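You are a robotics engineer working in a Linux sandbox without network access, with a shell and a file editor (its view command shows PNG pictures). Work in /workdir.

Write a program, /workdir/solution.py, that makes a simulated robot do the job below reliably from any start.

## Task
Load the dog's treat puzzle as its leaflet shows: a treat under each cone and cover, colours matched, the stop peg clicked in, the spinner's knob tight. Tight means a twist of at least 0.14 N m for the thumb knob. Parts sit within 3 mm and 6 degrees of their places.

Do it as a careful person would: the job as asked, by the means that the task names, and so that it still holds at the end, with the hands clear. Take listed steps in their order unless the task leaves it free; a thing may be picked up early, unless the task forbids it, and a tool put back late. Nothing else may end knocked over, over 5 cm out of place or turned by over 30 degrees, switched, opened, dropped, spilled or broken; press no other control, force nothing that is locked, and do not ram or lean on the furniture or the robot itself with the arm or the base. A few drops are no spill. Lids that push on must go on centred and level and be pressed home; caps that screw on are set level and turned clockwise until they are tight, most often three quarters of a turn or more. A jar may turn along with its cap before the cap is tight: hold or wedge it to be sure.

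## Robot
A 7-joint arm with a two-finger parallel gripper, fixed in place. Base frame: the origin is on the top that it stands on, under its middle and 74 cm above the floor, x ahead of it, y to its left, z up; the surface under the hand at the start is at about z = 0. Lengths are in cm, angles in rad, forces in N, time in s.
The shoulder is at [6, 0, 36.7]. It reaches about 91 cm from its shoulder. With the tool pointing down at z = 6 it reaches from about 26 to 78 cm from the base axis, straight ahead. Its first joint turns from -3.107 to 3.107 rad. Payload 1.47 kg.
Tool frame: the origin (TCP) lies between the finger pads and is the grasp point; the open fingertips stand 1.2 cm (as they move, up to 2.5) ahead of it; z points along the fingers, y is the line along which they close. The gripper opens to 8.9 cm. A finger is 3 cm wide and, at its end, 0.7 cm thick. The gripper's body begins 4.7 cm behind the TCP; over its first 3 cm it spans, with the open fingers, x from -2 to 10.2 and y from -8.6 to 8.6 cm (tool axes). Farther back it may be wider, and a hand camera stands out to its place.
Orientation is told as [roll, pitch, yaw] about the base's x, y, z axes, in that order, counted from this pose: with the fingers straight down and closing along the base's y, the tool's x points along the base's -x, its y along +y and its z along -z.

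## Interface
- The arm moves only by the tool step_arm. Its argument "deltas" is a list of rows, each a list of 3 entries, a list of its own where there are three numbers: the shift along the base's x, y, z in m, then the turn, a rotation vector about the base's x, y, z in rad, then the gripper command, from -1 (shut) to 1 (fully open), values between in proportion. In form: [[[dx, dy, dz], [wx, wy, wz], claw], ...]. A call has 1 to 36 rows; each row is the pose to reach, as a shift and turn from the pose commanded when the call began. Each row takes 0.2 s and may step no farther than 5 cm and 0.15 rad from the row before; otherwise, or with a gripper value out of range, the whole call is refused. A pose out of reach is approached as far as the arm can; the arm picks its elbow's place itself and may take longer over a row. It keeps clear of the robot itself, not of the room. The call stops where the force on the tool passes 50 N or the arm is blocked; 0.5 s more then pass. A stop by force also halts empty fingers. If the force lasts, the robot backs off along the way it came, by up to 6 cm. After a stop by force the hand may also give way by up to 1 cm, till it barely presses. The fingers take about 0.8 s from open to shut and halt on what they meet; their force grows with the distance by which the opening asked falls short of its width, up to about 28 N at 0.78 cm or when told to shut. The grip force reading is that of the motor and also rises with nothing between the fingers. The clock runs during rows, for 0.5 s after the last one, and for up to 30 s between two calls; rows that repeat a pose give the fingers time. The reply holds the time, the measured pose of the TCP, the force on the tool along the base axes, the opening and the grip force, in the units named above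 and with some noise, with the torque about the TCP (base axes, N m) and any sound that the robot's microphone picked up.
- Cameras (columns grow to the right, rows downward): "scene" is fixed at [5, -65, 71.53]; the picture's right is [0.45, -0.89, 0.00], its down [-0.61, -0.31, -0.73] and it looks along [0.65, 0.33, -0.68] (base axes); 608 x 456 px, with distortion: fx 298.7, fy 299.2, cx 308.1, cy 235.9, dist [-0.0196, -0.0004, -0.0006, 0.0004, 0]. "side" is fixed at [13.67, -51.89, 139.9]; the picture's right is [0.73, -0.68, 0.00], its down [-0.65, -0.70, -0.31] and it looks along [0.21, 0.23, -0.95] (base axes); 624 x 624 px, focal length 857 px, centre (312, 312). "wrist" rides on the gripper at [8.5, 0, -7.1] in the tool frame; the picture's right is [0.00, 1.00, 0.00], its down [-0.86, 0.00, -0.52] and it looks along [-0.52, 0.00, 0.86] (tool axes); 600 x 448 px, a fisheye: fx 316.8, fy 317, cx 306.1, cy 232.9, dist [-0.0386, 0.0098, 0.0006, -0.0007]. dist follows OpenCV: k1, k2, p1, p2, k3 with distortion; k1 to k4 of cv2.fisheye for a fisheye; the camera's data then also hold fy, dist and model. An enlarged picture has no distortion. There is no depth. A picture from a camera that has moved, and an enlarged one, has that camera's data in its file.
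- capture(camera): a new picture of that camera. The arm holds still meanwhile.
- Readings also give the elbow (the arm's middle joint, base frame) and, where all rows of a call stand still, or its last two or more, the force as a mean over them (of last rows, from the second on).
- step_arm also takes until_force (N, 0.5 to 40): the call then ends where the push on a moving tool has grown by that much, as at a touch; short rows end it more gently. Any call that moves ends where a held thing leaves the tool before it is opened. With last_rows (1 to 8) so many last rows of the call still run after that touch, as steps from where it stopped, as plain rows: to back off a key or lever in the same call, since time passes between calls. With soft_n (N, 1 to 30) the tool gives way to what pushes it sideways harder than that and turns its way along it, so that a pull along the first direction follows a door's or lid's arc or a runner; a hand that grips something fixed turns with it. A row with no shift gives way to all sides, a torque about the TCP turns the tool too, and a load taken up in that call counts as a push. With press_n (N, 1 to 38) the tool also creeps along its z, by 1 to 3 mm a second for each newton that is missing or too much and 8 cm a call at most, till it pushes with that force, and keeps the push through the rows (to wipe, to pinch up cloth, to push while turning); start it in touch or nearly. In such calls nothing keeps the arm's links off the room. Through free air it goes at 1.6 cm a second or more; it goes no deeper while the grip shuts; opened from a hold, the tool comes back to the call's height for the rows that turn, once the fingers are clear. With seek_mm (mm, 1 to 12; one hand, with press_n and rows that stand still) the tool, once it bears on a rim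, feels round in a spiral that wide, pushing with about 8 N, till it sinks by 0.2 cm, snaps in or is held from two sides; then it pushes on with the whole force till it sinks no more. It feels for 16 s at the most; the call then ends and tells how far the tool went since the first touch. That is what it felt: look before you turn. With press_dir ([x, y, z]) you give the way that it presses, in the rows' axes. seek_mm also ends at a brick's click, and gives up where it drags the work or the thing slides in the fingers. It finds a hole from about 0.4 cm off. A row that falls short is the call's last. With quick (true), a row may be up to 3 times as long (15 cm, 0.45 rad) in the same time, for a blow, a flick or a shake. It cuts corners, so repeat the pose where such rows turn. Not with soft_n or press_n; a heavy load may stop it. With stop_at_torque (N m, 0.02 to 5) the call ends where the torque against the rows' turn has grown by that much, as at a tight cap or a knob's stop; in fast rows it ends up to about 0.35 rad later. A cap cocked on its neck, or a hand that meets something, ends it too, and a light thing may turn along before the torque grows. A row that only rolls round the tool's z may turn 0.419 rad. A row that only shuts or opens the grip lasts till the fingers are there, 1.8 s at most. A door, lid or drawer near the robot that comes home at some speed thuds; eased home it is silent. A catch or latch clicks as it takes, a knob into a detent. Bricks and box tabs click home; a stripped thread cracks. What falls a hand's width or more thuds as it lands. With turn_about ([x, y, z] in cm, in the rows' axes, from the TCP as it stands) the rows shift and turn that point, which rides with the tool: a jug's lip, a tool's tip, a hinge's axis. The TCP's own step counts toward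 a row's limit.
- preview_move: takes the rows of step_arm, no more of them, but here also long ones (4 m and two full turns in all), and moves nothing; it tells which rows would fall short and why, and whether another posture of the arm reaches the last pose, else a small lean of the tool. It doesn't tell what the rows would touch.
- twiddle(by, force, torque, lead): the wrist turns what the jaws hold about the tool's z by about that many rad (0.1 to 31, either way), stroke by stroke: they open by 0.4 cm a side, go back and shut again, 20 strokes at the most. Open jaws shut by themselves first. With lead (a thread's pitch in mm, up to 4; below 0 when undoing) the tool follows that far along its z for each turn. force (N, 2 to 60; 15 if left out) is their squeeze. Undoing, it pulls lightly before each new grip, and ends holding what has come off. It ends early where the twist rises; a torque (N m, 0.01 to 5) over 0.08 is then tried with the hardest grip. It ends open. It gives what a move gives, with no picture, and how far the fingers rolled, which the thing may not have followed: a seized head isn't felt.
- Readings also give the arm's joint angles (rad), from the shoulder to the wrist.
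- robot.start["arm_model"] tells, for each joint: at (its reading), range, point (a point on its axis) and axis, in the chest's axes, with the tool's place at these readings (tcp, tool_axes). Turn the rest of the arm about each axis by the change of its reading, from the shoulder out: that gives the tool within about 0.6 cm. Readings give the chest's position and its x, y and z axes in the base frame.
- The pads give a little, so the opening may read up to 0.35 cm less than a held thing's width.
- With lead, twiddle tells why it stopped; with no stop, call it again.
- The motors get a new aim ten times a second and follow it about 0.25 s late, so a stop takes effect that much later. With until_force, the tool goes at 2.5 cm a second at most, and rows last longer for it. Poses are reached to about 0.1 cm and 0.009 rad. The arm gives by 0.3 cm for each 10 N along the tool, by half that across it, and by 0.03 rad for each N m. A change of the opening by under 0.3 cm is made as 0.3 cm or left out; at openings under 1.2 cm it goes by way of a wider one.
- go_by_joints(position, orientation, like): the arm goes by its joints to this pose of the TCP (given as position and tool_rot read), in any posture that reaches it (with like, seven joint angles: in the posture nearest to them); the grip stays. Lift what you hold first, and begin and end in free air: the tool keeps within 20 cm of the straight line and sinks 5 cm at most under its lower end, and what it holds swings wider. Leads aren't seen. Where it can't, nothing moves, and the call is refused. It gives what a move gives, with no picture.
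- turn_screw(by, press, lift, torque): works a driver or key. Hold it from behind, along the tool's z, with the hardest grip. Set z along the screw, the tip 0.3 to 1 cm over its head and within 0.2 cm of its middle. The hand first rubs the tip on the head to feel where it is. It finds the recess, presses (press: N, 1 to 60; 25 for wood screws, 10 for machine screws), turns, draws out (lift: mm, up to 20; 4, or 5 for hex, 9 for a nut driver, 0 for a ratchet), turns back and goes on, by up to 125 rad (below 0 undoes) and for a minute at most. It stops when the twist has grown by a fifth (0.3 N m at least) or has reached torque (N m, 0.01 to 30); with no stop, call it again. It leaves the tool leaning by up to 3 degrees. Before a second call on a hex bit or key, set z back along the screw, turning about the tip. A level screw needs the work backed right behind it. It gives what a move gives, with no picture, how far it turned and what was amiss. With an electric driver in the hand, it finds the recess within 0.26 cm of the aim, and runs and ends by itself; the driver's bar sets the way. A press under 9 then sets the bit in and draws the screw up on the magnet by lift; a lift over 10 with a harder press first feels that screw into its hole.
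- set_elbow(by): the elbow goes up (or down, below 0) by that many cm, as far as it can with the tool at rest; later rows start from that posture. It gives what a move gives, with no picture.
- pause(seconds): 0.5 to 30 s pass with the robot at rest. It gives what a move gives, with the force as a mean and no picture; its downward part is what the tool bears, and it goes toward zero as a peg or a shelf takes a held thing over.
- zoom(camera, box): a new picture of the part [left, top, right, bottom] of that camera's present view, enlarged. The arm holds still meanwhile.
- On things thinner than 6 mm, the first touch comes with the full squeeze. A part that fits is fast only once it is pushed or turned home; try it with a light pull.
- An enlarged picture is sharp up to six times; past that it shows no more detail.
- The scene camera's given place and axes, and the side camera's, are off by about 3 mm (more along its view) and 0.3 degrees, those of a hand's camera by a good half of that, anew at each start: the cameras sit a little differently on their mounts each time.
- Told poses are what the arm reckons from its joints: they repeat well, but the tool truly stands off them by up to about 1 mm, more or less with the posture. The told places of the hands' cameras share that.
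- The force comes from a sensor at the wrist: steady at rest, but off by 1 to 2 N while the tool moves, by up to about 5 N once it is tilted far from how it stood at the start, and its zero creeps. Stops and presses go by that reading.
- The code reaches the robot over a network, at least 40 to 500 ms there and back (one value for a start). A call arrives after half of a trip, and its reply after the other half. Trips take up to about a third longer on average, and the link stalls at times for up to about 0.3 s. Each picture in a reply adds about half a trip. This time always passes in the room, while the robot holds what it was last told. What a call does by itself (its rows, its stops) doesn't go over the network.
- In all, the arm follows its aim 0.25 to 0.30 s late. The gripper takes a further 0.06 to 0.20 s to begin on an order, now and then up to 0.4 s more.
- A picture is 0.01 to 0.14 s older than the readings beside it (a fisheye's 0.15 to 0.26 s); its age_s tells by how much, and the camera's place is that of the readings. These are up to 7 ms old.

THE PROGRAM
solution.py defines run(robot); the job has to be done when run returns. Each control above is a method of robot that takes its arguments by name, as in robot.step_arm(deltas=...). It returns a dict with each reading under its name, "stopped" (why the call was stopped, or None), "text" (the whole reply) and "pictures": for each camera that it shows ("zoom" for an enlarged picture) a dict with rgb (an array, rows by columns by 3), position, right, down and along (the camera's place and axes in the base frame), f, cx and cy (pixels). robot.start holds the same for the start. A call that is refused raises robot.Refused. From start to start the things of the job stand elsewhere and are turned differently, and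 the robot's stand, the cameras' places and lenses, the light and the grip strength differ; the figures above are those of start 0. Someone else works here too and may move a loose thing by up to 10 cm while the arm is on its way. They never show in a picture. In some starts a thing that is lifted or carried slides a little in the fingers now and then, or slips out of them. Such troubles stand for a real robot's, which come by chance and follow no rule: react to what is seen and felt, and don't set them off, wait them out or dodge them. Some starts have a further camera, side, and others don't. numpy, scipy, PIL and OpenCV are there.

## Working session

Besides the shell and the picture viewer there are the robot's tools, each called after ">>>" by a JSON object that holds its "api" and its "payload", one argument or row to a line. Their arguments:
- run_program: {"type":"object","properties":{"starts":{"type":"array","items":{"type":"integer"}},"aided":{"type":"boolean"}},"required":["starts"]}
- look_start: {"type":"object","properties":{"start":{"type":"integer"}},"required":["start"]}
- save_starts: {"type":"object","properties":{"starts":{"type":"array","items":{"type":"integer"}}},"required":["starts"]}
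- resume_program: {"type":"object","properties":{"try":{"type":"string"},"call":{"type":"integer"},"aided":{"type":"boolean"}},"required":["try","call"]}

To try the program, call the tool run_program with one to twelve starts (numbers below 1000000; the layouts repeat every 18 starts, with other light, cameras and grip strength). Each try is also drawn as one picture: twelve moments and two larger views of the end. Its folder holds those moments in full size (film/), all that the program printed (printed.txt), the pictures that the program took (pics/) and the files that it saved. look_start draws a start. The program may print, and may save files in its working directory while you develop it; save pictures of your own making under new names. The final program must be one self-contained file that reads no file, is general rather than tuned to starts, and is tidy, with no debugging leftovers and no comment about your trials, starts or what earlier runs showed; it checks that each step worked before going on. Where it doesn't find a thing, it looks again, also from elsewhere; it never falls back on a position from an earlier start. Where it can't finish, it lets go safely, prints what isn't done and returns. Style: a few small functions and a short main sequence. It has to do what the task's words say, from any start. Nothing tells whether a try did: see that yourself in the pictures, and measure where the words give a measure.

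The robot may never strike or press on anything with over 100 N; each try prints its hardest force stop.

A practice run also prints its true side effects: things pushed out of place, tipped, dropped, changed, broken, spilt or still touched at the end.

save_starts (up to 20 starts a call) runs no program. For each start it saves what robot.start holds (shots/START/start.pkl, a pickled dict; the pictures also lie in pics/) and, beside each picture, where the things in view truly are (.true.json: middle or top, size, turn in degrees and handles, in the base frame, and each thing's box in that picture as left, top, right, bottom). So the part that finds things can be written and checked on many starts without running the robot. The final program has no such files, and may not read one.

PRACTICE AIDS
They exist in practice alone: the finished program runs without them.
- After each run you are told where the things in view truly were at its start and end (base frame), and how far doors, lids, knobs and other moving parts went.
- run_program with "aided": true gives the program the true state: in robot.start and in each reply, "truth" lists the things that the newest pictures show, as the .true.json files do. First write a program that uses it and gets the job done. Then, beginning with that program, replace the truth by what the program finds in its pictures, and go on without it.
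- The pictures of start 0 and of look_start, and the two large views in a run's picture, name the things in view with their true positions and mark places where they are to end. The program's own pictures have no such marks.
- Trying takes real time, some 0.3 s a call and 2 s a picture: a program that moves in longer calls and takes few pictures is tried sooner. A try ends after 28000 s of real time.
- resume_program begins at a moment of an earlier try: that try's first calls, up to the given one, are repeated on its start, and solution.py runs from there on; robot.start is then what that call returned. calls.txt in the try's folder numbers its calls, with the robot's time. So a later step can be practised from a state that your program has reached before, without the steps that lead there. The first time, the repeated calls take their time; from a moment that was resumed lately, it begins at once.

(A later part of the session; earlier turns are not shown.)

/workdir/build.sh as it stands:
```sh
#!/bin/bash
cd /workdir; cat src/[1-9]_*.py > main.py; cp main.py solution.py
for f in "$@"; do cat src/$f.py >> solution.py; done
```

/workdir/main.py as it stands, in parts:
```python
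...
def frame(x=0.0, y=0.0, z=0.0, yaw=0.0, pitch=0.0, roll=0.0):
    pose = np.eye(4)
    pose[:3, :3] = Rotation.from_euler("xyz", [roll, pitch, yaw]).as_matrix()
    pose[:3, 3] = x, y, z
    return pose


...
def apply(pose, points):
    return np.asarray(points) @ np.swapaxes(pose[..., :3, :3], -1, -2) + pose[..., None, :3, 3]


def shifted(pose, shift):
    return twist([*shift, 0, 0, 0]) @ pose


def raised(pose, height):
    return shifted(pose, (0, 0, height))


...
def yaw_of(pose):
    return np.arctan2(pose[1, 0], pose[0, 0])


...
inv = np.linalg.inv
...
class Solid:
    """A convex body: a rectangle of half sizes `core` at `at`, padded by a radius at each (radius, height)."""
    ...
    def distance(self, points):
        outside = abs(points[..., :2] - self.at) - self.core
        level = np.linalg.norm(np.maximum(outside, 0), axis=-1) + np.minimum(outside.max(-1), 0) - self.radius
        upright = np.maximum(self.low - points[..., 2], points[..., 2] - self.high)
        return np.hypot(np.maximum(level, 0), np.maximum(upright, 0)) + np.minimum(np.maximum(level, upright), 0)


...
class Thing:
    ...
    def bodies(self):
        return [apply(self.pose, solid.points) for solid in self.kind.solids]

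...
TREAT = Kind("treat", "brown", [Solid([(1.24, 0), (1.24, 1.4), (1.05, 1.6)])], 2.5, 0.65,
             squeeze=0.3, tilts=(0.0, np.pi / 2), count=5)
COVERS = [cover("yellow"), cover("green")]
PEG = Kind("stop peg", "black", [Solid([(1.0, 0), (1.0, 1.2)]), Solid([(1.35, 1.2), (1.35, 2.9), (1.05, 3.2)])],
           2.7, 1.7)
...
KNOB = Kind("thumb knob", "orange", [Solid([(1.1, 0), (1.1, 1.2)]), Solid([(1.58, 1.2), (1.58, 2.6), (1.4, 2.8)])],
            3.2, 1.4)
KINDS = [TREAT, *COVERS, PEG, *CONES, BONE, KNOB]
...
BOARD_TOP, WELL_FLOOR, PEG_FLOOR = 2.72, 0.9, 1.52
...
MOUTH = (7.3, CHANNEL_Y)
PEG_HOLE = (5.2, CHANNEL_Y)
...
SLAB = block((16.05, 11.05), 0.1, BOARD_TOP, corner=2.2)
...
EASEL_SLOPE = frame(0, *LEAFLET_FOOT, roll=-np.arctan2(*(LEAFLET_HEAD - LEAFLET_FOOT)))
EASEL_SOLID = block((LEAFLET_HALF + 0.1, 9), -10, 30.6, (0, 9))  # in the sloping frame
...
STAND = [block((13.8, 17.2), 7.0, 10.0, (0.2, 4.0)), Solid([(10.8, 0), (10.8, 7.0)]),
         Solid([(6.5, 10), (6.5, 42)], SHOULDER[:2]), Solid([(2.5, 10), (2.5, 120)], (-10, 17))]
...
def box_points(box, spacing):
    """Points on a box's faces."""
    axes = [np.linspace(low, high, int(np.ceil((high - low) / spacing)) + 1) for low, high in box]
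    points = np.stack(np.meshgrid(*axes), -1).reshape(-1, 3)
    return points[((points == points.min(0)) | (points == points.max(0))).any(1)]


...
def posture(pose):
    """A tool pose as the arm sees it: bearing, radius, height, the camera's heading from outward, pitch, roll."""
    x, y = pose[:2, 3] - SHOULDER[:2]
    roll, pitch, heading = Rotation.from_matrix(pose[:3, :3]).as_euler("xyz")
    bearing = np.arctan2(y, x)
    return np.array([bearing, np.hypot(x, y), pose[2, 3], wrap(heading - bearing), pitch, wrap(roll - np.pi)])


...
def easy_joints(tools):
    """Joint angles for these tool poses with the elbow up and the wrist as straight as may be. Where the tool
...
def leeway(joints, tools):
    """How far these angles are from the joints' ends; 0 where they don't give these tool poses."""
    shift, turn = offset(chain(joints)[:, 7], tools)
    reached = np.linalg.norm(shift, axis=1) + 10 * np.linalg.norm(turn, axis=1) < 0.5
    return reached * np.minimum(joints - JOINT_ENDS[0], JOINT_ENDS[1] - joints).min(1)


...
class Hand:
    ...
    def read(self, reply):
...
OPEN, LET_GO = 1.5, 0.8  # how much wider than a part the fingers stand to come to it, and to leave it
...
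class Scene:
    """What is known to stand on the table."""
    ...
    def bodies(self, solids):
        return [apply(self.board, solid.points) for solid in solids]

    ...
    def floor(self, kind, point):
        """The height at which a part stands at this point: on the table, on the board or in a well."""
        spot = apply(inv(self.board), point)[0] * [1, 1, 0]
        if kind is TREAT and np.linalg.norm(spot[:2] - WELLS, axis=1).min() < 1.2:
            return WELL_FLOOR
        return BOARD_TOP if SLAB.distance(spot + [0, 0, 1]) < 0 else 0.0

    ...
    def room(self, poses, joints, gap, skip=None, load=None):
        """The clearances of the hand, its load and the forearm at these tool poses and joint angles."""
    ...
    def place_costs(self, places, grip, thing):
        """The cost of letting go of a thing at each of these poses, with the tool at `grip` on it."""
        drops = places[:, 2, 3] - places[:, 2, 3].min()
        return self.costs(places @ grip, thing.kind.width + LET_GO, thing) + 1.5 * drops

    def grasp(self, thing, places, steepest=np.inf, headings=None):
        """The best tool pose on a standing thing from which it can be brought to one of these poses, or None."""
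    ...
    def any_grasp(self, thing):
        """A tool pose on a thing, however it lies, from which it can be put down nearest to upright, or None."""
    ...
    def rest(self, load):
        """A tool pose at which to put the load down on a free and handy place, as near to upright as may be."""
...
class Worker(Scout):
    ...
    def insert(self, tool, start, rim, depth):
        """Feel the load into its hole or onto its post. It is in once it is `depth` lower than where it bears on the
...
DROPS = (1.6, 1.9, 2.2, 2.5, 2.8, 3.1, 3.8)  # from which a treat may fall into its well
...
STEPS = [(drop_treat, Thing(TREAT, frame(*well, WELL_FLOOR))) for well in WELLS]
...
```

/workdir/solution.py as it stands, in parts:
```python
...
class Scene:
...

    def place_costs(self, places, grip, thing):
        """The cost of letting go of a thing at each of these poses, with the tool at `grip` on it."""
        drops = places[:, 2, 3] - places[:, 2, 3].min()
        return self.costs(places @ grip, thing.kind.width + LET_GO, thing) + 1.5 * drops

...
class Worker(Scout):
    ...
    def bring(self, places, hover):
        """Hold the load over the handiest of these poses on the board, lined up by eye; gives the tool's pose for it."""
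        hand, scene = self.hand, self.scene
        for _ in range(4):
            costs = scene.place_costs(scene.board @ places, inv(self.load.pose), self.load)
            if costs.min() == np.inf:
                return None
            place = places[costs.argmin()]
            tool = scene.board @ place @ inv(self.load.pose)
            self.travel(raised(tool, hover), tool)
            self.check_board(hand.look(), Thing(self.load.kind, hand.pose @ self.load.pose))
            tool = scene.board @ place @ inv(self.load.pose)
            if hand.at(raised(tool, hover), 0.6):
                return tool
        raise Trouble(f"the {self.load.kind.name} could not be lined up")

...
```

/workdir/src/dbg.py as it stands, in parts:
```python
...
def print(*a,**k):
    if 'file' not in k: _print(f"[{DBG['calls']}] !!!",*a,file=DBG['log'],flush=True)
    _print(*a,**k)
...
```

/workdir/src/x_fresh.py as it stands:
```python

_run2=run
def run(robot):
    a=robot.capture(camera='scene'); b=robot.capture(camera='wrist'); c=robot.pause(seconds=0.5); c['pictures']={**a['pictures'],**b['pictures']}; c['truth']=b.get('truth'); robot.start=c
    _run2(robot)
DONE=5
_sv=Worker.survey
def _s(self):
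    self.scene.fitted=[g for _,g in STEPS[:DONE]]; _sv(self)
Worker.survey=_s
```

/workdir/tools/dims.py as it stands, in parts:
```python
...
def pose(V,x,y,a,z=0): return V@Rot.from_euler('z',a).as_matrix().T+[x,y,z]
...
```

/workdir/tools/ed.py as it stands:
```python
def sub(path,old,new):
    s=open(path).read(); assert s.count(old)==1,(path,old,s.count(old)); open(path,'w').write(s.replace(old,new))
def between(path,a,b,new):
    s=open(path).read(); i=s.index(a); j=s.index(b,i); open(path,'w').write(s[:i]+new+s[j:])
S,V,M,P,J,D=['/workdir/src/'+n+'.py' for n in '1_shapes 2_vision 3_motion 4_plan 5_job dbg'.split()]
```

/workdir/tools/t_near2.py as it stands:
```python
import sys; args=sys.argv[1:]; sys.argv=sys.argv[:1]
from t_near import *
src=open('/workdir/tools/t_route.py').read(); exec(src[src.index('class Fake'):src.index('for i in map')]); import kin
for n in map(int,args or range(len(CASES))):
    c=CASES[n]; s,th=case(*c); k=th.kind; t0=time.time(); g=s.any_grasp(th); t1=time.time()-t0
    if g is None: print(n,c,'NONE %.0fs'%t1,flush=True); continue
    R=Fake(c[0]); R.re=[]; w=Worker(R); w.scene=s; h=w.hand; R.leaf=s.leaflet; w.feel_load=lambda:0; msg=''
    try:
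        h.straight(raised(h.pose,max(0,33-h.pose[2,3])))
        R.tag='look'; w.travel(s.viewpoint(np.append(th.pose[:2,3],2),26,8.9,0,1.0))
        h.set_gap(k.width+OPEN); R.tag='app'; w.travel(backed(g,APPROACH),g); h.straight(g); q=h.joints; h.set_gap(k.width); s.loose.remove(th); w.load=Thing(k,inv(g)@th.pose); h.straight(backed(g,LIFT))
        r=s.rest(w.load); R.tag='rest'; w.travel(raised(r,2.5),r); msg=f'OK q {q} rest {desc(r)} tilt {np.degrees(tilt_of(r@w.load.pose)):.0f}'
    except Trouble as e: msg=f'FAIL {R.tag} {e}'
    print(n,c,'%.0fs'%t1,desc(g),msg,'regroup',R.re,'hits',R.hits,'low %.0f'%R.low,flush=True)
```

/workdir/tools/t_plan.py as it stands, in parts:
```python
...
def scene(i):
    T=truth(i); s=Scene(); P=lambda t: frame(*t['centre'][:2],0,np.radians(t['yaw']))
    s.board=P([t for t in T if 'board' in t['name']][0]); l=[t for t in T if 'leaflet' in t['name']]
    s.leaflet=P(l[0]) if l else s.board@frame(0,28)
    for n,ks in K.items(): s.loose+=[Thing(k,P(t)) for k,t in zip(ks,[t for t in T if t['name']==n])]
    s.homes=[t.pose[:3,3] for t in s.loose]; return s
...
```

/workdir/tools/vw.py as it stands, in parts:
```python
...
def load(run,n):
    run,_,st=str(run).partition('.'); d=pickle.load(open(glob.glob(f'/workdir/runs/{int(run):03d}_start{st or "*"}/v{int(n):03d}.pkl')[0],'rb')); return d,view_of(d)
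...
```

>>> {"api": "resume_program", "payload": {
  "try": "runs/051_start106",
  "call": 146,
  "aided": true
}}

```text
start 106: the program ran to its end; ended at 386 s after 4 calls; force stops 0; side effects: none; picture: runs/056_start106/film.png
truly, at the start (base frame, cm): puzzle board middle [26.1, 21.1, 2.8], turned -78.0 degrees; liver treat middle [18.0, 43.6, 0.8], turned -51.0 degrees; liver treat middle [8.6, 48.1, 0.8], turned -86.0 degrees; liver treat middle [14.5, 58.3, 0.8], turned -21.0 degrees; liver treat middle [25.6, 43.4, 0.8], turned 21.0 degrees; liver treat middle [20.6, 51.2, 0.8], turned 43.0 degrees; wooden cone middle [42.1, 49.5, 2.6], turned -112.0 degrees; wooden cone middle [29.1, 60.5, 2.6], turned -114.0 degrees; wooden cone middle [32.4, 47.6, 2.6], turned -76.0 degrees; sliding cover middle [18.4, -12.4, 1.7], turned -105.0 degrees; sliding cover middle [21.2, -3.6, 1.7], turned -93.0 degrees; bone spinner middle [35.5, -9.5, 0.8], turned -89.0 degrees; stop peg middle [31.9, -0.3, 1.6], turned -81.0 degrees; thumb knob middle [29.3, -11.6, 1.4], turned -86.0 degrees
truly, at the end (base frame, cm): puzzle board middle [26.1, 21.1, 2.8], turned -78.0 degrees; liver treat middle [25.8, 28.3, 1.7], turned -66.0 degrees; liver treat middle [32.2, 25.0, 1.7], turned -127.0 degrees; liver treat middle [30.3, 33.8, 1.7], turned -43.0 degrees; liver treat middle [17.6, 31.0, 1.7], turned -42.0 degrees; liver treat middle [19.3, 23.2, 1.7], turned -22.0 degrees; wooden cone middle [42.1, 49.5, 2.6], turned -112.0 degrees; wooden cone middle [29.1, 60.5, 2.6], turned -114.0 degrees; wooden cone middle [32.4, 47.6, 2.6], turned -76.0 degrees; sliding cover middle [11.7, -10.9, 1.7], turned -108.0 degrees; sliding cover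 middle [21.2, -3.6, 1.7], turned -93.0 degrees; bone spinner middle [35.5, -9.5, 0.8], turned -89.0 degrees; stop peg middle [31.9, -0.3, 1.6], turned -81.0 degrees; thumb knob middle [29.3, -11.6, 1.4], turned -86.0 degrees
Traceback (most recent call last):
  File "solution.py", line 1790, in run
    try: _run(robot)
         ~~~~^^^^^^^
  File "solution.py", line 1683, in run
    worker.survey()
    ~~~~~~~~~~~~~^^
  File "solution.py", line 1801, in _s
    self.scene.fitted=[g for _,g in STEPS[:DONE]]; _sv(self)
                                                   ~~~^^^^^^
  File "solution.py", line 1724, in g
    try: r=f(self,*a,**k)
           ~^^^^^^^^^^^^^
  File "solution.py", line 1193, in survey
    self.find_the_board(views, [hand.posture[0], 0, -0.6, 0.6])
    ~~~~~~~~~~~~~~~~~~~^^^^^^^^^^^^^^^^^^^^^^^^^^^^^^^^^^^^^^^^
  File "solution.py", line 1180, in find_the_board
    self.travel(pose_at([bearings.pop(0), 42, 33, 0, -0.5, 0]))
    ~~~~~~~~~~~^^^^^^^^^^^^^^^^^^^^^^^^^^^^^^^^^^^^^^^^^^^^^^^^
  File "solution.py", line 1151, in travel
    if way := self.scene.route(hand, goal, self.load, wound, then):
              ~~~~~~~~~~~~~~~~^^^^^^^^^^^^^^^^^^^^^^^^^^^^^^^^^^^^
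  File "solution.py", line 1103, in route
    at_tips = self.room(tips, np.vstack([hand.joints, easy_joints(tips[1:])]), hand.gap, load=load).min(0)
              ~~~~~~~~~^^^^^^^^^^^^^^^^^^^^^^^^^^^^^^^^^^^^^^^^^^^^^^^^^^^^^^^^^^^^^^^^^^^^^^^^^^^^
  File "solution.py", line 968, in room
    return self.clearances(np.concatenate([apply(poses, points), *arm], 1), np.append(radii, [6, 6.5, 5.5, 6, 8]), skip)
           ~~~~~~~~~~~~~~~^^^^^^^^^^^^^^^^^^^^^^^^^^^^^^^^^^^^^^^^^^^^^^^^^^^^^^^^^^^^^^^^^^^^^^^^^^^^^^^^^^^^^^^^^^^^^^
  File "solution.py", line 950, in clearances
    for pose, solids, margin in self.obstacles():
                                ~~~~~~~~~~~~~~^^
  File "solution.py", line 945, in obstacles
    return found + [(thing.pose, thing.kind.solids, 0.2) for thing in self.things()]
                                                                      ~~~~~~~~~~~^^
  File "solution.py", line 914, in things
    return self.loose + [Thing(thing.kind, self.board @ thing.pose) for thing in self.fitted]
                                           ~~~~~~~~~~~^~~~~~~~~~~~
ValueError: matmul: Input operand 0 does not have enough dimensions (has 0, gufunc core with signature (n?,k),(k,m?)->(n?,m?) requires 1)
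```

```bash
cd /workdir; python - <<'E'
s=open('src/x_fresh.py').read()
s=s.replace("self.scene.fitted=[g for _,g in STEPS[:DONE]]; _sv(self)","_sv(self); self.scene.fitted=[g for _,g in STEPS[:DONE]]; self.scene.loose=[t for t in self.scene.loose if t.kind is not TREAT]")
open('src/x_fresh.py','w').write(s)
E
./build.sh dbg x_fresh; head -14 runs/055_start106/log.txt | cut -c1-200
```

```text
[1] ODD joints: leeway 0.29 step 0.07 rows 13 took 3.9 r 21 from [-1.19 -0.47  0.02  3.    0.02  0.79 -0.02] expected [-1.19 -0.81  0.02  2.66  0.01  1.46 -0.02] got [-1.46 -0.83  0.22  2.66  0.14  1.
[12]   > out of reach, approached as far as the arm can: row 1 F [0.3, 0.0, -0.1] M [-0.02, 0.04, -0.01] gap 8.88
[33] survey: mount [-0.05 -0.06  0.  ] [0.04 0.12 0.09] board err [-0.    0.05] 0.2 leaflet [53.76 11.9 ] -89
    red cone [42.08 49.61] 0.7 err [-0.02  0.11  0.  ]
    yellow cover [ 11.64 -10.87] 0.9 err [-0.06  0.03 -0.02] yaw -0.6
    spinner [35.46 -9.47] 0.8 err [-0.04  0.03  0.  ] yaw -0.4
    thumb knob [ 29.28 -11.51] 0.8 err [-0.02  0.09  0.  ]
    purple cone [32.39 47.64] 0.9 err [-0.01  0.04  0.  ]
    blue cone [28.96 60.64] 1.0 err [-0.14  0.14  0.  ]
    green cover [21.21 -3.59] 1.0 err [ 0.01  0.01 -0.02] yaw 1.0
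    stop peg [31.88 -0.32] 0.9 err [-0.02 -0.02  0.  ]
[36] check_board: True (n528 s0.87 e0.053) err [-0.03 -0.01] 0.2
[36] measure: treat  (n51 s0.98 e0.031) err [-0.02 -0.08  0.  ]
[45] inspect: treat at [31.57 -4.32] (n67 s0.32 e0.213)(n110 s0.52 e0.165)(n96 s0.45 e0.181) known [17.58 30.92  1.7 ] q2.0 tilt 0 err [-0.02 -0.08  0.  ] truth []
```

>>> {"api": "resume_program", "payload": {
  "try": "runs/051_start106",
  "call": 146,
  "aided": true
}}

```text
start 106: the program ran to its end; ended at 1275 s after 326 calls; force stops 0; side effects: none; picture: runs/057_start106/film.png
truly, at the start (base frame, cm): puzzle board middle [26.1, 21.1, 2.8], turned -78.0 degrees; liver treat middle [18.0, 43.6, 0.8], turned -51.0 degrees; liver treat middle [8.6, 48.1, 0.8], turned -86.0 degrees; liver treat middle [14.5, 58.3, 0.8], turned -21.0 degrees; liver treat middle [25.6, 43.4, 0.8], turned 21.0 degrees; liver treat middle [20.6, 51.2, 0.8], turned 43.0 degrees; wooden cone middle [42.1, 49.5, 2.6], turned -112.0 degrees; wooden cone middle [29.1, 60.5, 2.6], turned -114.0 degrees; wooden cone middle [32.4, 47.6, 2.6], turned -76.0 degrees; sliding cover middle [18.4, -12.4, 1.7], turned -105.0 degrees; sliding cover middle [21.2, -3.6, 1.7], turned -93.0 degrees; bone spinner middle [35.5, -9.5, 0.8], turned -89.0 degrees; stop peg middle [31.9, -0.3, 1.6], turned -81.0 degrees; thumb knob middle [29.3, -11.6, 1.4], turned -86.0 degrees
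truly, at the end (base frame, cm): puzzle board middle [26.0, 21.0, 2.8], turned -78.0 degrees; liver treat middle [25.8, 28.1, 1.7], turned -66.0 degrees; liver treat middle [32.1, 24.8, 1.7], turned -128.0 degrees; liver treat middle [30.3, 33.7, 1.7], turned -44.0 degrees; liver treat middle [17.5, 31.0, 1.7], turned -43.0 degrees; liver treat middle [19.1, 23.1, 1.7], turned -22.0 degrees; wooden cone middle [30.2, 33.6, 5.3], turned -111.0 degrees; wooden cone middle [32.1, 24.8, 5.3], turned -149.0 degrees; wooden cone middle [25.7, 28.1, 5.3], turned -84.0 degrees; sliding cover middle [17.6, 31.2, 4.4], turned 102.0 degrees; sliding cover middle [19.2, 23.2, 4.4], turned -78.0 degrees; bone spinner middle [32.1, 13.6, 3.5], turned 102.0 degrees; stop peg middle [20.9, 14.7, 3.1], turned -51.0 degrees; thumb knob middle [32.1, 13.6, 5.8], turned -37.0 degrees; puzzle leaflet middle [53.8, 11.9, 13.3], turned -89.0 degrees
Trouble: it found no way there; nothing moved.
```

```bash
cd /workdir; sed -n 1,75p runs/057_start106/log.txt | cut -c1-250; grep RESULT runs/057_start106/log.txt | tail -9 | cut -c1-120
```

```text
[1]   > stopped in row 12: the arm was blocked (arm near the robot's body) F [0.6, 0.0, 0.0] M [-0.02, 0.08, 0.0] gap 8.88
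[12]   > out of reach, approached as far as the arm can: row 1 F [0.4, -0.2, -0.1] M [0.02, 0.04, -0.01] gap 8.88
[33] survey: mount [-0.06 -0.05  0.01] [0.07 0.12 0.08] board err [-0.    0.05] 0.3 leaflet [53.74 11.91] -89
    red cone [42.11 49.62] 0.7 err [0.01 0.12 0.  ]
    yellow cover [ 11.66 -10.87] 0.9 err [-0.04  0.03 -0.02] yaw -0.5
    stop peg [31.87 -0.39] 0.9 err [-0.03 -0.09 -0.  ]
    spinner [35.47 -9.44] 0.8 err [-0.03  0.06  0.  ] yaw -0.1
    purple cone [32.37 47.62] 1.0 err [-0.03  0.02  0.  ]
    green cover [21.2  -3.54] 1.1 err [-0.    0.06 -0.02] yaw -1.0
    thumb knob [ 29.27 -11.66] 0.8 err [-0.03 -0.06  0.  ]
    blue cone [29.08 60.62] 0.9 err [-0.02  0.12  0.  ]
[38] measure: yellow cover  (n84 s1.00 e0.020)(n66 s0.76 e0.092) err [ 0.05 -0.04 -0.02] yaw -0.4
[41] grip: yellow cover True gap 2.2 f 24.7 r14 psi -2.5 lean 60 t=501.8
[43]   > out of reach, approached as far as the arm can: row 1 F [1.5, -0.4, -0.6] M [0.02, 0.15, -0.01] gap 2.2
[44] !!! Trouble: it found no way there; nothing moved.
[46]   > out of reach, approached as far as the arm can: row 1 F [0.7, 0.1, -2.2] M [-0.29, 0.09, -0.11] gap 2.2
[48] ODD joints: leeway 0.15 step 0.16 rows 18 took 4.5 r 32 from [ 0.9  -1.49 -1.08  3.05 -1.07  0.49 -0.01] expected [ 1.06 -1.85 -2.15  2.54 -1.21  1.02 -1.31] got [ 1.18 -1.67 -2.15  2.56 -1.06  0.84 -1.39]
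[48] ODD joints: leeway 0.15 step 0.36 rows 40 took 10.1 r 32 from [ 0.82  0.67  0.34  1.14 -0.51  2.38  2.81] expected [ 1.06 -1.85 -2.15  2.54 -1.21  1.02 -1.31] got [ 1.18 -1.67 -2.15  2.56 -1.06  0.84 -1.39]
[50]   > stopped in row 9: touch F [1.3, 0.2, 1.0] M [-0.1, 0.08, 0.14] gap 2.2
[50] lower: 0.29 (tool z 5.8)
[52] put_aside: ASIDE [ 0.28 31.78 11.1   1.25 -1.05  0.01]
[54]   > out of reach, approached as far as the arm can: row 1 F [1.6, -0.1, 0.3] M [-0.05, 0.13, 0.18] gap 3.68
[56] measure: yellow cover  (n148 s1.00 e0.024) err [ 0.   0.2 -0. ] yaw -0.1
[59] grip: yellow cover True gap 2.2 f 25.5 r32 psi 1.2 lean -15 t=553.8
[61]   > out of reach, approached as far as the arm can: row 1 F [0.4, 0.1, -1.0] M [-0.07, 0.03, -0.02] gap 2.2
[63] check_board: True (n253 s0.85 e0.078) err [-0.01  0.07] 0.3
[65]   > stopped in row 10: touch F [0.4, -0.1, -0.8] M [-0.01, 0.08, 0.0] gap 2.2
[65] lower: -0.01 (tool z 7.1)
[69]   > out of reach, approached as far as the arm can: row 1 F [0.6, 0.0, -0.5] M [-0.03, 0.11, -0.01] gap 3.68
[71] measure: yellow cover  (n148 s1.00 e0.022) err [-0.05  0.   -0.  ] yaw 0.4
[80] check_board: True (n545 s0.91 e0.049) err [-0.02  0.02] 0.3
[80] measure: yellow cover  (n21 s1.00 e0.007) err [-0.06  0.03 -0.  ] yaw -1.9
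[80] confirm: seen [-0.2   0.01] RESULT yellow cover [-0.15 -0.01  0.01] yaw 0 tilt 0 t=600.5
[81]   > out of reach, approached as far as the arm can: row 1 F [0.6, 0.5, -1.2] M [-0.1, -0.01, -0.06] gap 3.48
[83] regroup: unflip for [ 0.92 27.06 11.3   1.73 -0.52  0.  ]  q [ 0.77 -0.04 -0.21  2.05  0.48  1.38 -2.13]
[85] check_board: True (n356 s0.86 e0.055) err [-0.03  0.06] 0.0
[85] measure: treat  (n52 s1.00 e0.027) err [-0.05 -0.05 -0.  ]
[85] confirm: seen [ 0.14 -0.06] RESULT treat [ 0.03 -0.01 -0.  ] yaw 0 tilt 0 t=615.6
[88] check_board: True (n497 s0.93 e0.032) err [-0.03  0.05] 0.3
[88] measure: treat  (n52 s1.00 e0.025) err [-0.03 -0.08 -0.  ]
[88] confirm: seen [0.03 0.01] RESULT treat [-0.11  0.   -0.  ] yaw 0 tilt 0 t=629.9
[90] check_board: True (n317 s0.94 e0.036) err [-0.    0.05] 0.4
[90] measure: treat  (n47 s0.90 e0.054) err [ 0.02 -0.06  0.  ]
[90] confirm: seen [ 0.12 -0.  ] RESULT treat [-0.05 -0.02 -0.  ] yaw -0 tilt 0 t=632.6
[92] check_board: True (n483 s0.89 e0.049) err [0.01 0.05] 0.4
[92] measure: treat  (n51 s0.98 e0.036) err [ 0.02 -0.02  0.  ]
[92] confirm: seen [0.06 0.01] RESULT treat [-0.05 -0.05 -0.  ] yaw 0 tilt 0 t=635.5
[94] check_board: True (n537 s0.91 e0.048) err [-0.04  0.03] 0.3
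[94] measure: yellow cover  (n21 s1.00 e0.010) err [-0.07  0.06 -0.  ] yaw -2.3
[94] confirm: seen [-0.21  0.01] RESULT yellow cover [-0.15 -0.01  0.01] yaw 0 tilt 0 t=638.6
[94] review: REVIEW left ['green cover', 'stop peg', 'purple cone']
[97] measure: green cover  (n153 s1.00 e0.020)(n94 s0.62 e0.108) err [-0.03 -0.03 -0.02] yaw 0.6
[100] grip: green cover True gap 2.2 f 25.4 r16 psi 0.2 lean -22 t=653.2
[103] check_board: True (n196 s0.82 e0.080) err [-0.01  0.02] 0.3
[105]   > stopped in row 10: touch F [0.9, 0.0, -1.0] M [-0.03, 0.15, 0.0] gap 2.2
[105] lower: 0.02 (tool z 7.1)
[110] measure: green cover  (n117 s0.79 e0.085) err [-0.11  0.01 -0.  ] yaw -0.1
[118] check_board: True (n479 s0.90 e0.050) err [-0.04 -0.05] 0.3
[118] measure: green cover  (n42 s1.00 e0.022) err [-0.05  0.01 -0.  ] yaw -1.3
[118] confirm: seen [-0.06  0.  ] RESULT green cover [ 0.03 -0.01  0.01] yaw 1 tilt 0 t=689.8
[121] measure: stop peg  (n73 s0.90 e0.060) err [ 0. -0. -0.]
[124] grip: stop peg True gap 2.68 f 23.9 r26 psi -0.3 lean -8 t=702.8
[128]   > stopped in row 10: touch F [0.4, 0.2, -0.3] M [-0.03, 0.08, -0.01] gap 2.68
[128] lower: -0.04 (tool z 6.9)
[130] put_aside: ASIDE [ 0.33 32.38 11.87  0.6   0.14  0.01]
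[133] measure: stop peg  (n82 s1.00 e0.037) err [0.03 0.11 0.02]
[136] grip: stop peg True gap 2.68 f 25.2 r32 psi 0.3 lean -8 t=727.6
[140]   > stopped in row 11: touch F [0.5, 0.2, -0.5] M [-0.05, 0.05, 0.02] gap 2.68
[140] lower: -0.00 (tool z 7.0)
[142] put_aside: ASIDE [ 0.33 32.24 11.9  -0.    0.14 -0.  ]
[145] measure: stop peg  (n81 s1.00 e0.037) err [0.02 0.14 0.02]
[148] grip: stop peg True gap 2.68 f 25.6 r32 psi 0.3 lean -8 t=751.1
[151] check_board: True (n180 s0.80 e0.086) err [-0.02  0.02] 0.3
[153]   > stopped in row 10: touch F [1.0, -0.3, -0.1] M [-0.04, 0.03, 0.0] gap 2.68
[153] lower: 0.94 (tool z 5.7)
[300] confirm: seen [ 0.07 -0.03] RESULT thumb knob [ 0.01 -0.07 -0.  ] yaw 0 tilt 0 t=1220.6
[305] confirm: seen [-0.18  0.  ] RESULT yellow cover [-0.22  0.1   0.01] yaw 0 tilt 0 t=1235.5
[309] confirm: seen [0.07 0.  ] RESULT green cover [-0.07  0.01  0.01] yaw 0 tilt 0 t=1250.3
[311] confirm: seen [0.05 0.05] RESULT stop peg [-0.1  -0.1  -0.02] yaw 0 tilt 0 t=1253.2
[313] confirm: seen [ 0.08 -0.18] RESULT purple cone [-0.01 -0.02 -0.02] yaw -0 tilt 0 t=1258.0
[315] confirm: seen [0.01 0.01] RESULT blue cone [ 0.05 -0.04 -0.02] yaw -0 tilt 0 t=1260.7
[317] confirm: seen [-0.   -0.01] RESULT red cone [ 0.05 -0.07 -0.02] yaw -0 tilt 0 t=1263.6
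[319] confirm: seen [ 0.05 -0.01] RESULT spinner [ 0.01 -0.07 -0.02] yaw 0 tilt 0 t=1269.3
[321] confirm: seen [ 0.01 -0.01] RESULT thumb knob [ 0.01 -0.07 -0.  ] yaw 0 tilt 0 t=1271.6
```

View /workdir/runs/057_start106/film.png

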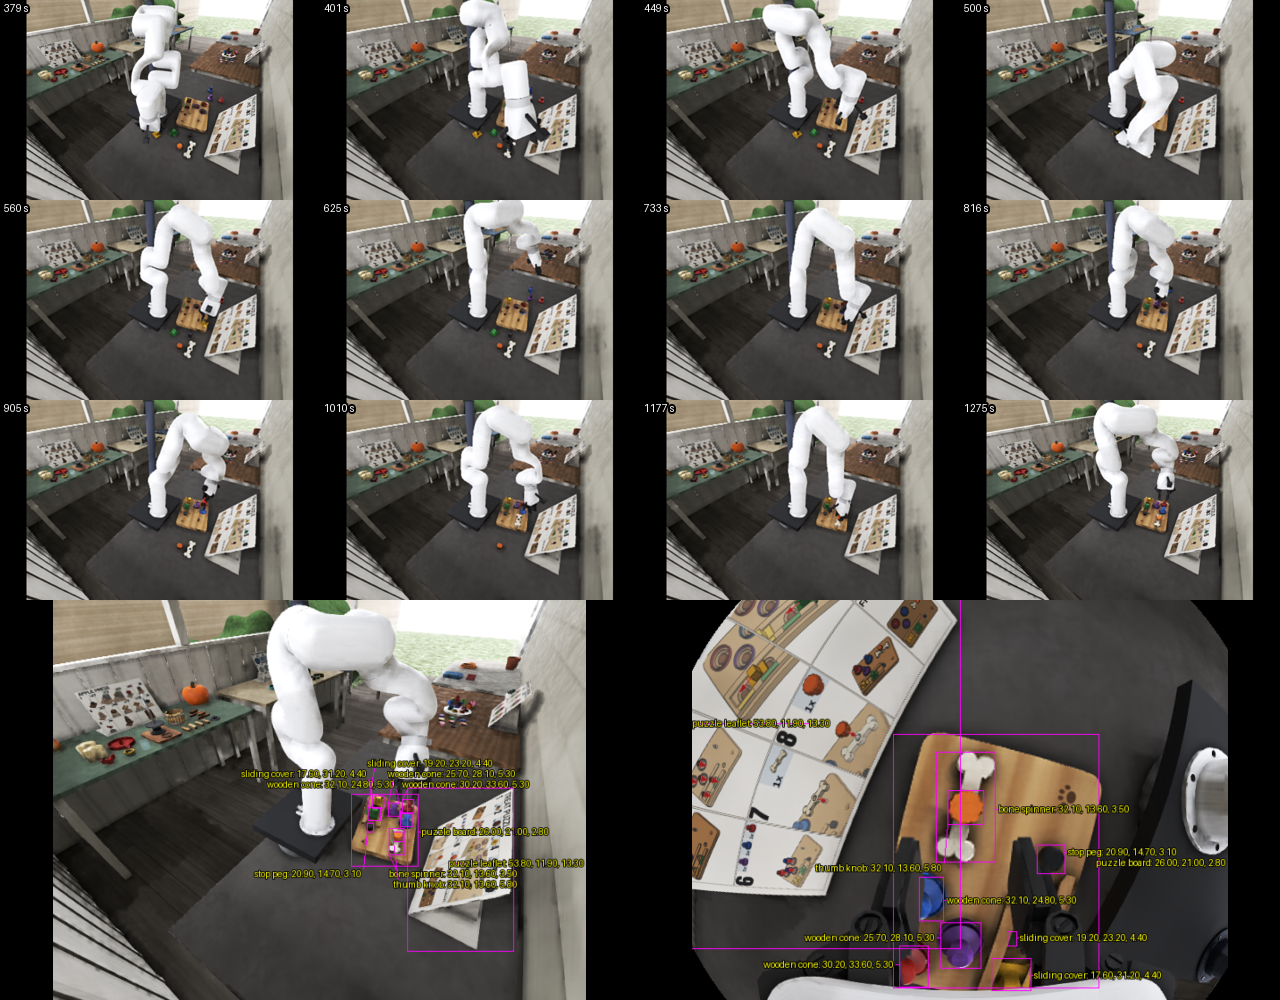

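```bash
cd /workdir; export PYTHONPATH=tools:$PYTHONPATH; grep -c ASIDE runs/052_start106/log.txt runs/04[678]*/log.txt | tr '\n' ' '; ./build.sh; cat > /tmp/t1.py <<'E'
import sys; sys.path.insert(0,'/workdir')
from main import *
import pickle
np.set_printoptions(precision=2,suppress=True,linewidth=200)
for n in (121,133,145):
    d=pickle.load(open(f'/workdir/runs/057_start106/v{n}.pkl','rb'))
    s=Scene(); s.board=d['board']; s.leaflet=d['leaflet']; s.loose=[Thing(KINDS[k],p,1) for k,p in d['loose']]; s.fitted=[Thing(KINDS[k],p) for k,p in d['fitted']]
    th=[t for t in s.loose if t.kind is PEG][0]
    places=s.board@(np.array([frame(*PEG_HOLE,PEG_FLOOR)])[:,None]@PEG.turns).reshape(-1,4,4)
    g=s.grasp(th,places); grip=inv(th.pose)@g
    tools=places@grip; q=easy_joints(tools); pl=leeway(q,tools); R=s.room(tools,q,PEG.width+LET_GO,th)
    c=s.place_costs(places,grip,th)
    print(n,posture(g)); 
    for k in np.argsort(-R.min(0))[:5]: print('  ',k,c[k].round(2),pl[k].round(2),posture(tools[k])[3].round(2),R[:,k].min().round(2),R[:,k].argmin(),R[:,k][:7])
E
python /tmp/t1.py
```

```text
runs/052_start106/log.txt:1 runs/046_start18/log.txt:1 runs/046_start19/log.txt:1 runs/046_start20/log.txt:1 runs/046_start21/log.txt:2 runs/046_start22/log.txt:0 runs/046_start23/log.txt:0 runs/046_start24/log.txt:1 runs/046_start25/log.txt:1 runs/046_start26/log.txt:1 runs/047_start27/log.txt:0 runs/047_start28/log.txt:0 runs/047_start29/log.txt:1 runs/047_start30/log.txt:1 runs/047_start31/log.txt:0 runs/047_start32/log.txt:0 runs/047_start33/log.txt:1 runs/047_start34/log.txt:0 runs/047_start35/log.txt:1 runs/048_start45/log.txt:0 runs/048_start46/log.txt:0 runs/048_start47/log.txt:1 runs/048_start49/log.txt:0 runs/048_start50/log.txt:0 runs/048_start52/log.txt:0 121 [-0.02 25.93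  4.18 -0.29  0.14  0.  ]
   14 2.22 0.27 -0.55 0.13 4 [3.07 3.08  inf  inf 0.13  inf  inf]
   13 inf 0.27 -0.82 0.02 4 [3.07 4.05  inf  inf 0.02  inf  inf]
   11 inf 0.3 -1.34 -0.01 4 [ 3.07  1.64   inf   inf -0.01   inf   inf]
   10 inf 0.32 -1.6 -0.07 4 [ 3.07  0.51   inf   inf -0.07   inf   inf]
   17 inf 0.26 0.23 -0.08 1 [ 3.07 -0.08   inf   inf -0.03   inf   inf]
133 [ 0.33 32.44  6.9   0.34  0.14  0.  ]
   15 2.22 0.27 -0.55 0.13 4 [3.07 3.08  inf  inf 0.13  inf  inf]
   14 inf 0.27 -0.82 0.02 4 [3.07 4.05  inf  inf 0.02  inf  inf]
   12 inf 0.3 -1.34 -0.01 4 [ 3.07  1.64   inf   inf -0.01   inf   inf]
   11 inf 0.32 -1.6 -0.07 4 [ 3.07  0.51   inf   inf -0.07   inf   inf]
   18 inf 0.26 0.23 -0.08 1 [ 3.07 -0.08   inf   inf -0.03   inf   inf]
145 [ 0.33 32.39  6.9   0.26  0.14  0.  ]
   14 2.22 0.27 -0.55 0.13 4 [3.07 3.08  inf  inf 0.13  inf  inf]
   13 inf 0.27 -0.82 0.02 4 [3.07 4.05  inf  inf 0.02  inf  inf]
   11 inf 0.3 -1.34 -0.01 4 [ 3.07  1.64   inf   inf -0.01   inf   inf]
   10 inf 0.32 -1.6 -0.07 4 [ 3.07  0.51   inf   inf -0.07   inf   inf]
   17 inf 0.26 0.23 -0.08 1 [ 3.07 -0.08   inf   inf -0.03   inf   inf]
```

```bash
cd /workdir; cat tools/t_mc.py; cat tools/t_plan.py | head -40; grep -il "board" runs/*/printed.txt | head; cat tools/ends.txt | cut -c1-60
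```

```text
"""How often a part moved by 3..10 cm to a free spot has no grip."""
from t_plan import *
FOOT=Solid([(10.7,0),(10.7,7)])
def cases(i,n=3):
    rng=np.random.default_rng(i); s=scene(i)
    for th in sorted(s.loose,key=lambda t:KINDS.index(t.kind)):
        home=th.pose; k=0
        while k<n:
            a=rng.uniform(0,6.283); th.pose=shifted(home,rng.uniform(3,10)*np.array([np.cos(a),np.sin(a),0]))
            P=np.vstack(th.bodies())[::2]; P[:,2]=.4
            c=s.clearances(P[None],np.zeros(len(P)),th)[2:,0]
            if c.min()>.3 and FOOT.distance(P).min()>.2: k+=1; yield s,th
        s.loose.remove(th)
if __name__=='__main__':
    tot=0
    for i in map(int,sys.argv[1:]):
        for s,th in cases(i,5):
            tot+=1
            if s.any_grasp(th) is None:
                p=th.middle(); print(i,th.kind.name,p[:2],'r %.0f'%posture(th.pose)[1],'under %.1f'%-STAND[0].distance(np.array([*p[:2],8.5])),'board',apply(inv(s.board),p)[0][:2],'leaf',apply(inv(s.leaflet),p)[0][:2],flush=True)
    print('total',tot)
import sys,pickle,time; sys.path[:0]=['/workdir','/workdir/tools']
from main import *; from lay import truth
np.set_printoptions(precision=2,suppress=True,linewidth=170)
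K={'liver treat':[TREAT]*5,'sliding cover':COVERS,'stop peg':[PEG],'wooden cone':CONES,'bone spinner':[BONE],'thumb knob':[KNOB]}
def scene(i):
    T=truth(i); s=Scene(); P=lambda t: frame(*t['centre'][:2],0,np.radians(t['yaw']))
    s.board=P([t for t in T if 'board' in t['name']][0]); l=[t for t in T if 'leaflet' in t['name']]
    s.leaflet=P(l[0]) if l else s.board@frame(0,28)
    for n,ks in K.items(): s.loose+=[Thing(k,P(t)) for k,t in zip(ks,[t for t in T if t['name']==n])]
    s.homes=[t.pose[:3,3] for t in s.loose]; return s
def desc(g): return '--' if g is None else f'{-np.degrees(posture(g)[4]):.0f}/{posture(g)[3]:.1f}'
if __name__=='__main__':
  for i in map(int,sys.argv[1:] or range(18)):
    s=scene(i); out=[]; t0=time.time(); wells=[*SLOTS.values(),*RINGS.values()]
    for th in sorted(s.loose,key=lambda t:KINDS.index(t.kind)):
        k=th.kind; steep=1
        if k is TREAT: w=wells.pop(0); stops=[frame(*w,z) for z in (2.5,2.9,3.4,4,4.7)]
        elif k in COVERS: stops=[frame(*MOUTH,BOARD_TOP)]
        elif k is PEG: stops=[frame(*PEG_HOLE,1.6)]
        elif k in CONES: stops=[frame(*RINGS[k.colour],2.8)]
        elif k is BONE: stops=[frame(*POST,2.8)]
        else: stops=[frame(*POST,4.4)]; steep=0
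        places=(s.board@np.array(stops)[:,None]@k.turns).reshape(-1,4,4)
        g=s.grasp(th,places,steep); st=desc(g)
        if g is None:
            g=s.any_grasp(th); st='S'+desc(g)
            if g is not None:
                s.loose.remove(th); L=Thing(k,inv(g)@th.pose); r=s.rest(L); th.pose=r@L.pose; s.loose.append(th); st+=f'>t{np.degrees(tilt_of(th.pose)):.0f}z{th.pose[2,3]:.1f}>'+desc(s.grasp(th,places,steep))
        out.append(k.colour[:3]+':'+st); s.loose.remove(th)
        if k in COVERS:
            th.pose=s.board@stops[0]; stops=[frame(*SLOTS[k.colour],BOARD_TOP)]; g=s.grasp(th,s.board@stops[0]@k.turns,headings=[np.pi/2]); out[-1]+='|'+desc(g)
        if k is not TREAT: s.fitted.append(Thing(k,stops[-1]))
    print(i,f'{time.time()-t0:.0f}s',*out,flush=True)
runs/002_start0/printed.txt
runs/010_start0/printed.txt
runs/011_start0/printed.txt
runs/012_start0/printed.txt
runs/013_start0/printed.txt
runs/015_start0/printed.txt
runs/016_start0/printed.txt
runs/018_start0/printed.txt
runs/056_start106/printed.txt
100 47.8 6.2 177 | 51.5 12.2 50.0 -0.7 58.8 -1.1 54.8 4.7 59
101 46.3 -12.2 120 | 53.5 -12.1 48.6 -18.8 46.1 -25.6 57.4 -
102 50.5 -18.8 -48 | 38.2 -14.5 53.8 -12.4 47.9 -5.6 46.7 -1
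103 24.2 -38.9 -95 | 31.8 -27.9 25.8 -31.9 31.0 -36.9 18.3 -
104 28.4 13.1 -88 | 34.8 24.8 22.2 16.4 29.4 20.2 21.8 24.3 
105 54.4 -13.9 -46 | 47.4 -15.7 51.2 -0.9 57.5 -7.4 50.4 -8.
107 59.1 -16.6 -46 | 52.2 -18.4 55.1 -10.7 56.1 -3.8 46.6 -1
108 48.6 -16.7 -46 | 45.4 -3.8 36.1 -12.7 41.8 -18.4 51.8 -1
109 21.6 -42.6 -97 | 29.8 -32.0 28.5 -40.9 15.9 -38.2 23.5 -
110 48.4 21.4 11 | 41.2 21.3 46.2 14.7 35.9 26.0 38.3 13.2 4
111 52.8 -16.3 -42 | 40.1 -13.3 46.1 -18.6 55.6 -9.6 48.8 -3
```

```bash
cd /workdir; export PYTHONPATH=tools:$PYTHONPATH; cat > tools/t_mcb.py <<'E'
"""Which steps have no grip once the board has been moved by 3..10 cm."""
from t_plan import *
FOOT=Solid([(10.7,0),(10.7,7)])
def moved(i,rng):
    for _ in range(200):
        s=scene(i); home=s.board; a=rng.uniform(0,6.283); s.board=shifted(home,rng.uniform(3,10)*np.array([np.cos(a),np.sin(a),0]))@frame(yaw=rng.normal(0,.08))
        P=apply(s.board,box_points(((-16,16),(-11,11),(.3,.5)),1.0))
        if FOOT.distance(P).min()<.3 or EASEL_SOLID.distance(apply(inv(s.leaflet@EASEL_SLOPE),P)).min()<.3: continue
        if any(SLAB.distance(apply(inv(s.board),np.vstack(t.bodies()))*[1,1,0]+[0,0,1]).min()<.3 for t in s.loose): continue
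        return s,s.board[:2,3]-home[:2,3]
    return None,None
def chain_ok(s):
    bad=[]
    for action,goal in STEPS:
        k=goal.kind; th=[t for t in s.loose if t.kind is k][0]; steep=0 if k is KNOB else np.inf
        stops=[raised(goal.pose,d) for d in DROPS] if k is TREAT else [frame(*MOUTH,BOARD_TOP)] if k in COVERS else [goal.pose]
        places=(s.board@np.array(stops)[:,None]@k.turns).reshape(-1,4,4)
        g=s.grasp(th,places,steep)
        if g is None:
            g=s.any_grasp(th)
            if g is not None:
                s.loose.remove(th); L=Thing(k,inv(g)@th.pose); r=s.rest(L); p=(r@L.pose); th.pose=frame(*p[:2,3],s.floor(k,p[:3,3]),yaw_of(p)); s.loose.append(th); g=s.grasp(th,places,steep)
        if g is not None and k in COVERS:
            th.pose=s.board@stops[0]; g=s.grasp(th,s.board@goal.pose@k.turns,headings=[np.pi/2])
        if g is None: p=(s.board@goal.pose); bad.append(f'{k.name} r{posture(p)[1]:.0f} u{-STAND[0].distance(np.array([*p[:2,3],8.5])):.1f} leaf{apply(inv(s.leaflet),p[:3,3])[0][:2]}')
        s.loose.remove(th); s.fitted.append(goal)
    return bad
if __name__=='__main__':
  for i in map(int,sys.argv[1:]):
    rng=np.random.default_rng(i)
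    for n in range(5):
        s,d=moved(i,rng)
        if s is None: print(i,'cannot move'); break
        bad=chain_ok(s); print(i,d,'BAD' if bad else 'ok',bad,flush=True)
E
export OMP_NUM_THREADS=1; (timeout 550 python tools/t_mcb.py 0 1 2 3 4 5 6 7 8 > /tmp/a.txt 2>&1 & timeout 550 python tools/t_mcb.py 9 10 11 12 13 14 15 16 17 > /tmp/b.txt 2>&1; wait); cat /tmp/a.txt /tmp/b.txt | grep -c ' ok'; cat /tmp/a.txt /tmp/b.txt | grep -v ' ok' | cut -c1-250; python - <<'E'
from t_plan import *
print([(i,scene(i).board[:2,3].round(0).tolist(),round(np.degrees(yaw_of(scene(i).board)))) for i in range(18)])
E
```

```text
85
0 [-2.41 -2.11] BAD ['treat r31 u-20.1 leaf[  1.83 -37.39]']
3 [-5.17 -5.08] BAD ['treat r34 u-22.0 leaf[-23.95 -40.04]']
16 [-5.49 -2.45] BAD ['treat r22 u0.3 leaf[ -9.01 -39.99]', 'yellow cover r28 u-6.7 leaf[-16.71 -42.16]', 'green cover r22 u0.3 leaf[ -9.01 -39.99]']
16 [-4.05 -3.86] BAD ['green cover r21 u-1.2 leaf[ -7.81 -38.51]']
16 [-8.26 -1.21] BAD ['treat r22 u-0.4 leaf[-10.47 -42.69]', 'yellow cover r29 u-8.1 leaf[-18.22 -44.68]', 'green cover r22 u-0.4 leaf[-10.47 -42.69]', 'stop peg r15 u0.8 leaf[ -2.04 -40.53]', 'thumb knob r22 u-10.4 leaf[ -1.5  -29.35]']
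[(0, [49.0, -17.0], -46), (1, [22.0, -43.0], -97), (2, [48.0, 21.0], 11), (3, [53.0, -16.0], -42), (4, [56.0, -13.0], -53), (5, [44.0, 15.0], -144), (6, [57.0, -13.0], -41), (7, [49.0, -20.0], -53), (8, [50.0, -18.0], -46), (9, [45.0, -14.0], 142), (10, [48.0, 6.0], 177), (11, [46.0, -12.0], 119), (12, [50.0, -19.0], -48), (13, [24.0, -39.0], -95), (14, [28.0, 13.0], -88), (15, [54.0, -14.0], -46), (16, [26.0, 21.0], -78), (17, [53.0, -19.0], -46)]
```

```bash
cd /workdir; export PYTHONPATH=tools:$PYTHONPATH; python - <<'E'
from ed import *
sub(P,'''    def place_costs(self, places, grip, thing):''','''    def place_costs(self, places, grip, thing, least=0.1):''')
sub(P,'''thing.kind.width + LET_GO, thing) + 1.5 * drops''','''thing.kind.width + LET_GO, thing, least) + 1.5 * drops''')
sub(J,'''            costs = scene.place_costs(scene.board @ places, inv(self.load.pose), self.load)
            if costs.min() == np.inf:
                return None
''','''            for least in (0.1, 0):  # the real grip may leave a little less room than the planned one
                costs = scene.place_costs(scene.board @ places, inv(self.load.pose), self.load, least)
                if costs.min() < np.inf:
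                    break
            else:
                return None
''')
E
./build.sh; rm -rf bak/src_058; cp -r src bak/src_058; python -m pyflakes solution.py 2>&1 | head; awk 'length>140' solution.py | wc -l; grep -n -E "print\(|open\(|truth|pickle" solution.py; head -30 solution.py; wc -l solution.py; python tools/t_near2.py 15 18 | cut -c1-200
```

```text
python3.13: No module named pyflakes
1
1560:        print("Not done: a treat lies in its well, but off the middle.")
1690:            print(f"Trouble: {trouble}.")
1696:        print(f"Not done: {', '.join(goal.kind.name for _, goal in steps)}.")
"""Load the dog's treat puzzle in the leaflet's order: treats, covers, stop peg, cones, spinner, knob.

Lengths are in cm and angles in rad. A pose is a 4 x 4 matrix; a part's origin is the middle of its foot.
Things are found by fitting their outlines to the edges in the hand camera's pictures.
"""
from contextlib import suppress
from copy import copy
from dataclasses import dataclass, field
from itertools import product

import cv2
import numpy as np
from scipy.ndimage import gaussian_filter1d
from scipy.optimize import least_squares
from scipy.spatial.transform import Rotation


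class Trouble(Exception):
    """A step did not work."""


# ---------------------------------------------------------------- poses

def frame(x=0.0, y=0.0, z=0.0, yaw=0.0, pitch=0.0, roll=0.0):
    pose = np.eye(4)
    pose[:3, :3] = Rotation.from_euler("xyz", [roll, pitch, yaw]).as_matrix()
    pose[:3, 3] = x, y, z
    return pose


1696 solution.py
15 (14, 'green cover', 11.25, -7.98) 2s 60/-2.4 OK q [ 0.46  0.81 -0.59  2.58  0.35  1.    2.63] rest 60/-1.8 tilt 0 regroup ['app', 'rest'] hits [] low 21
18 (16, 'yellow cover', 10.4, -9) 2s 67/2.7 OK q [-2.26  0.97  0.61  2.37 -0.43  1.26 -2.62] rest 67/-1.8 tilt 0 regroup ['app', 'rest'] hits [] low 16
```

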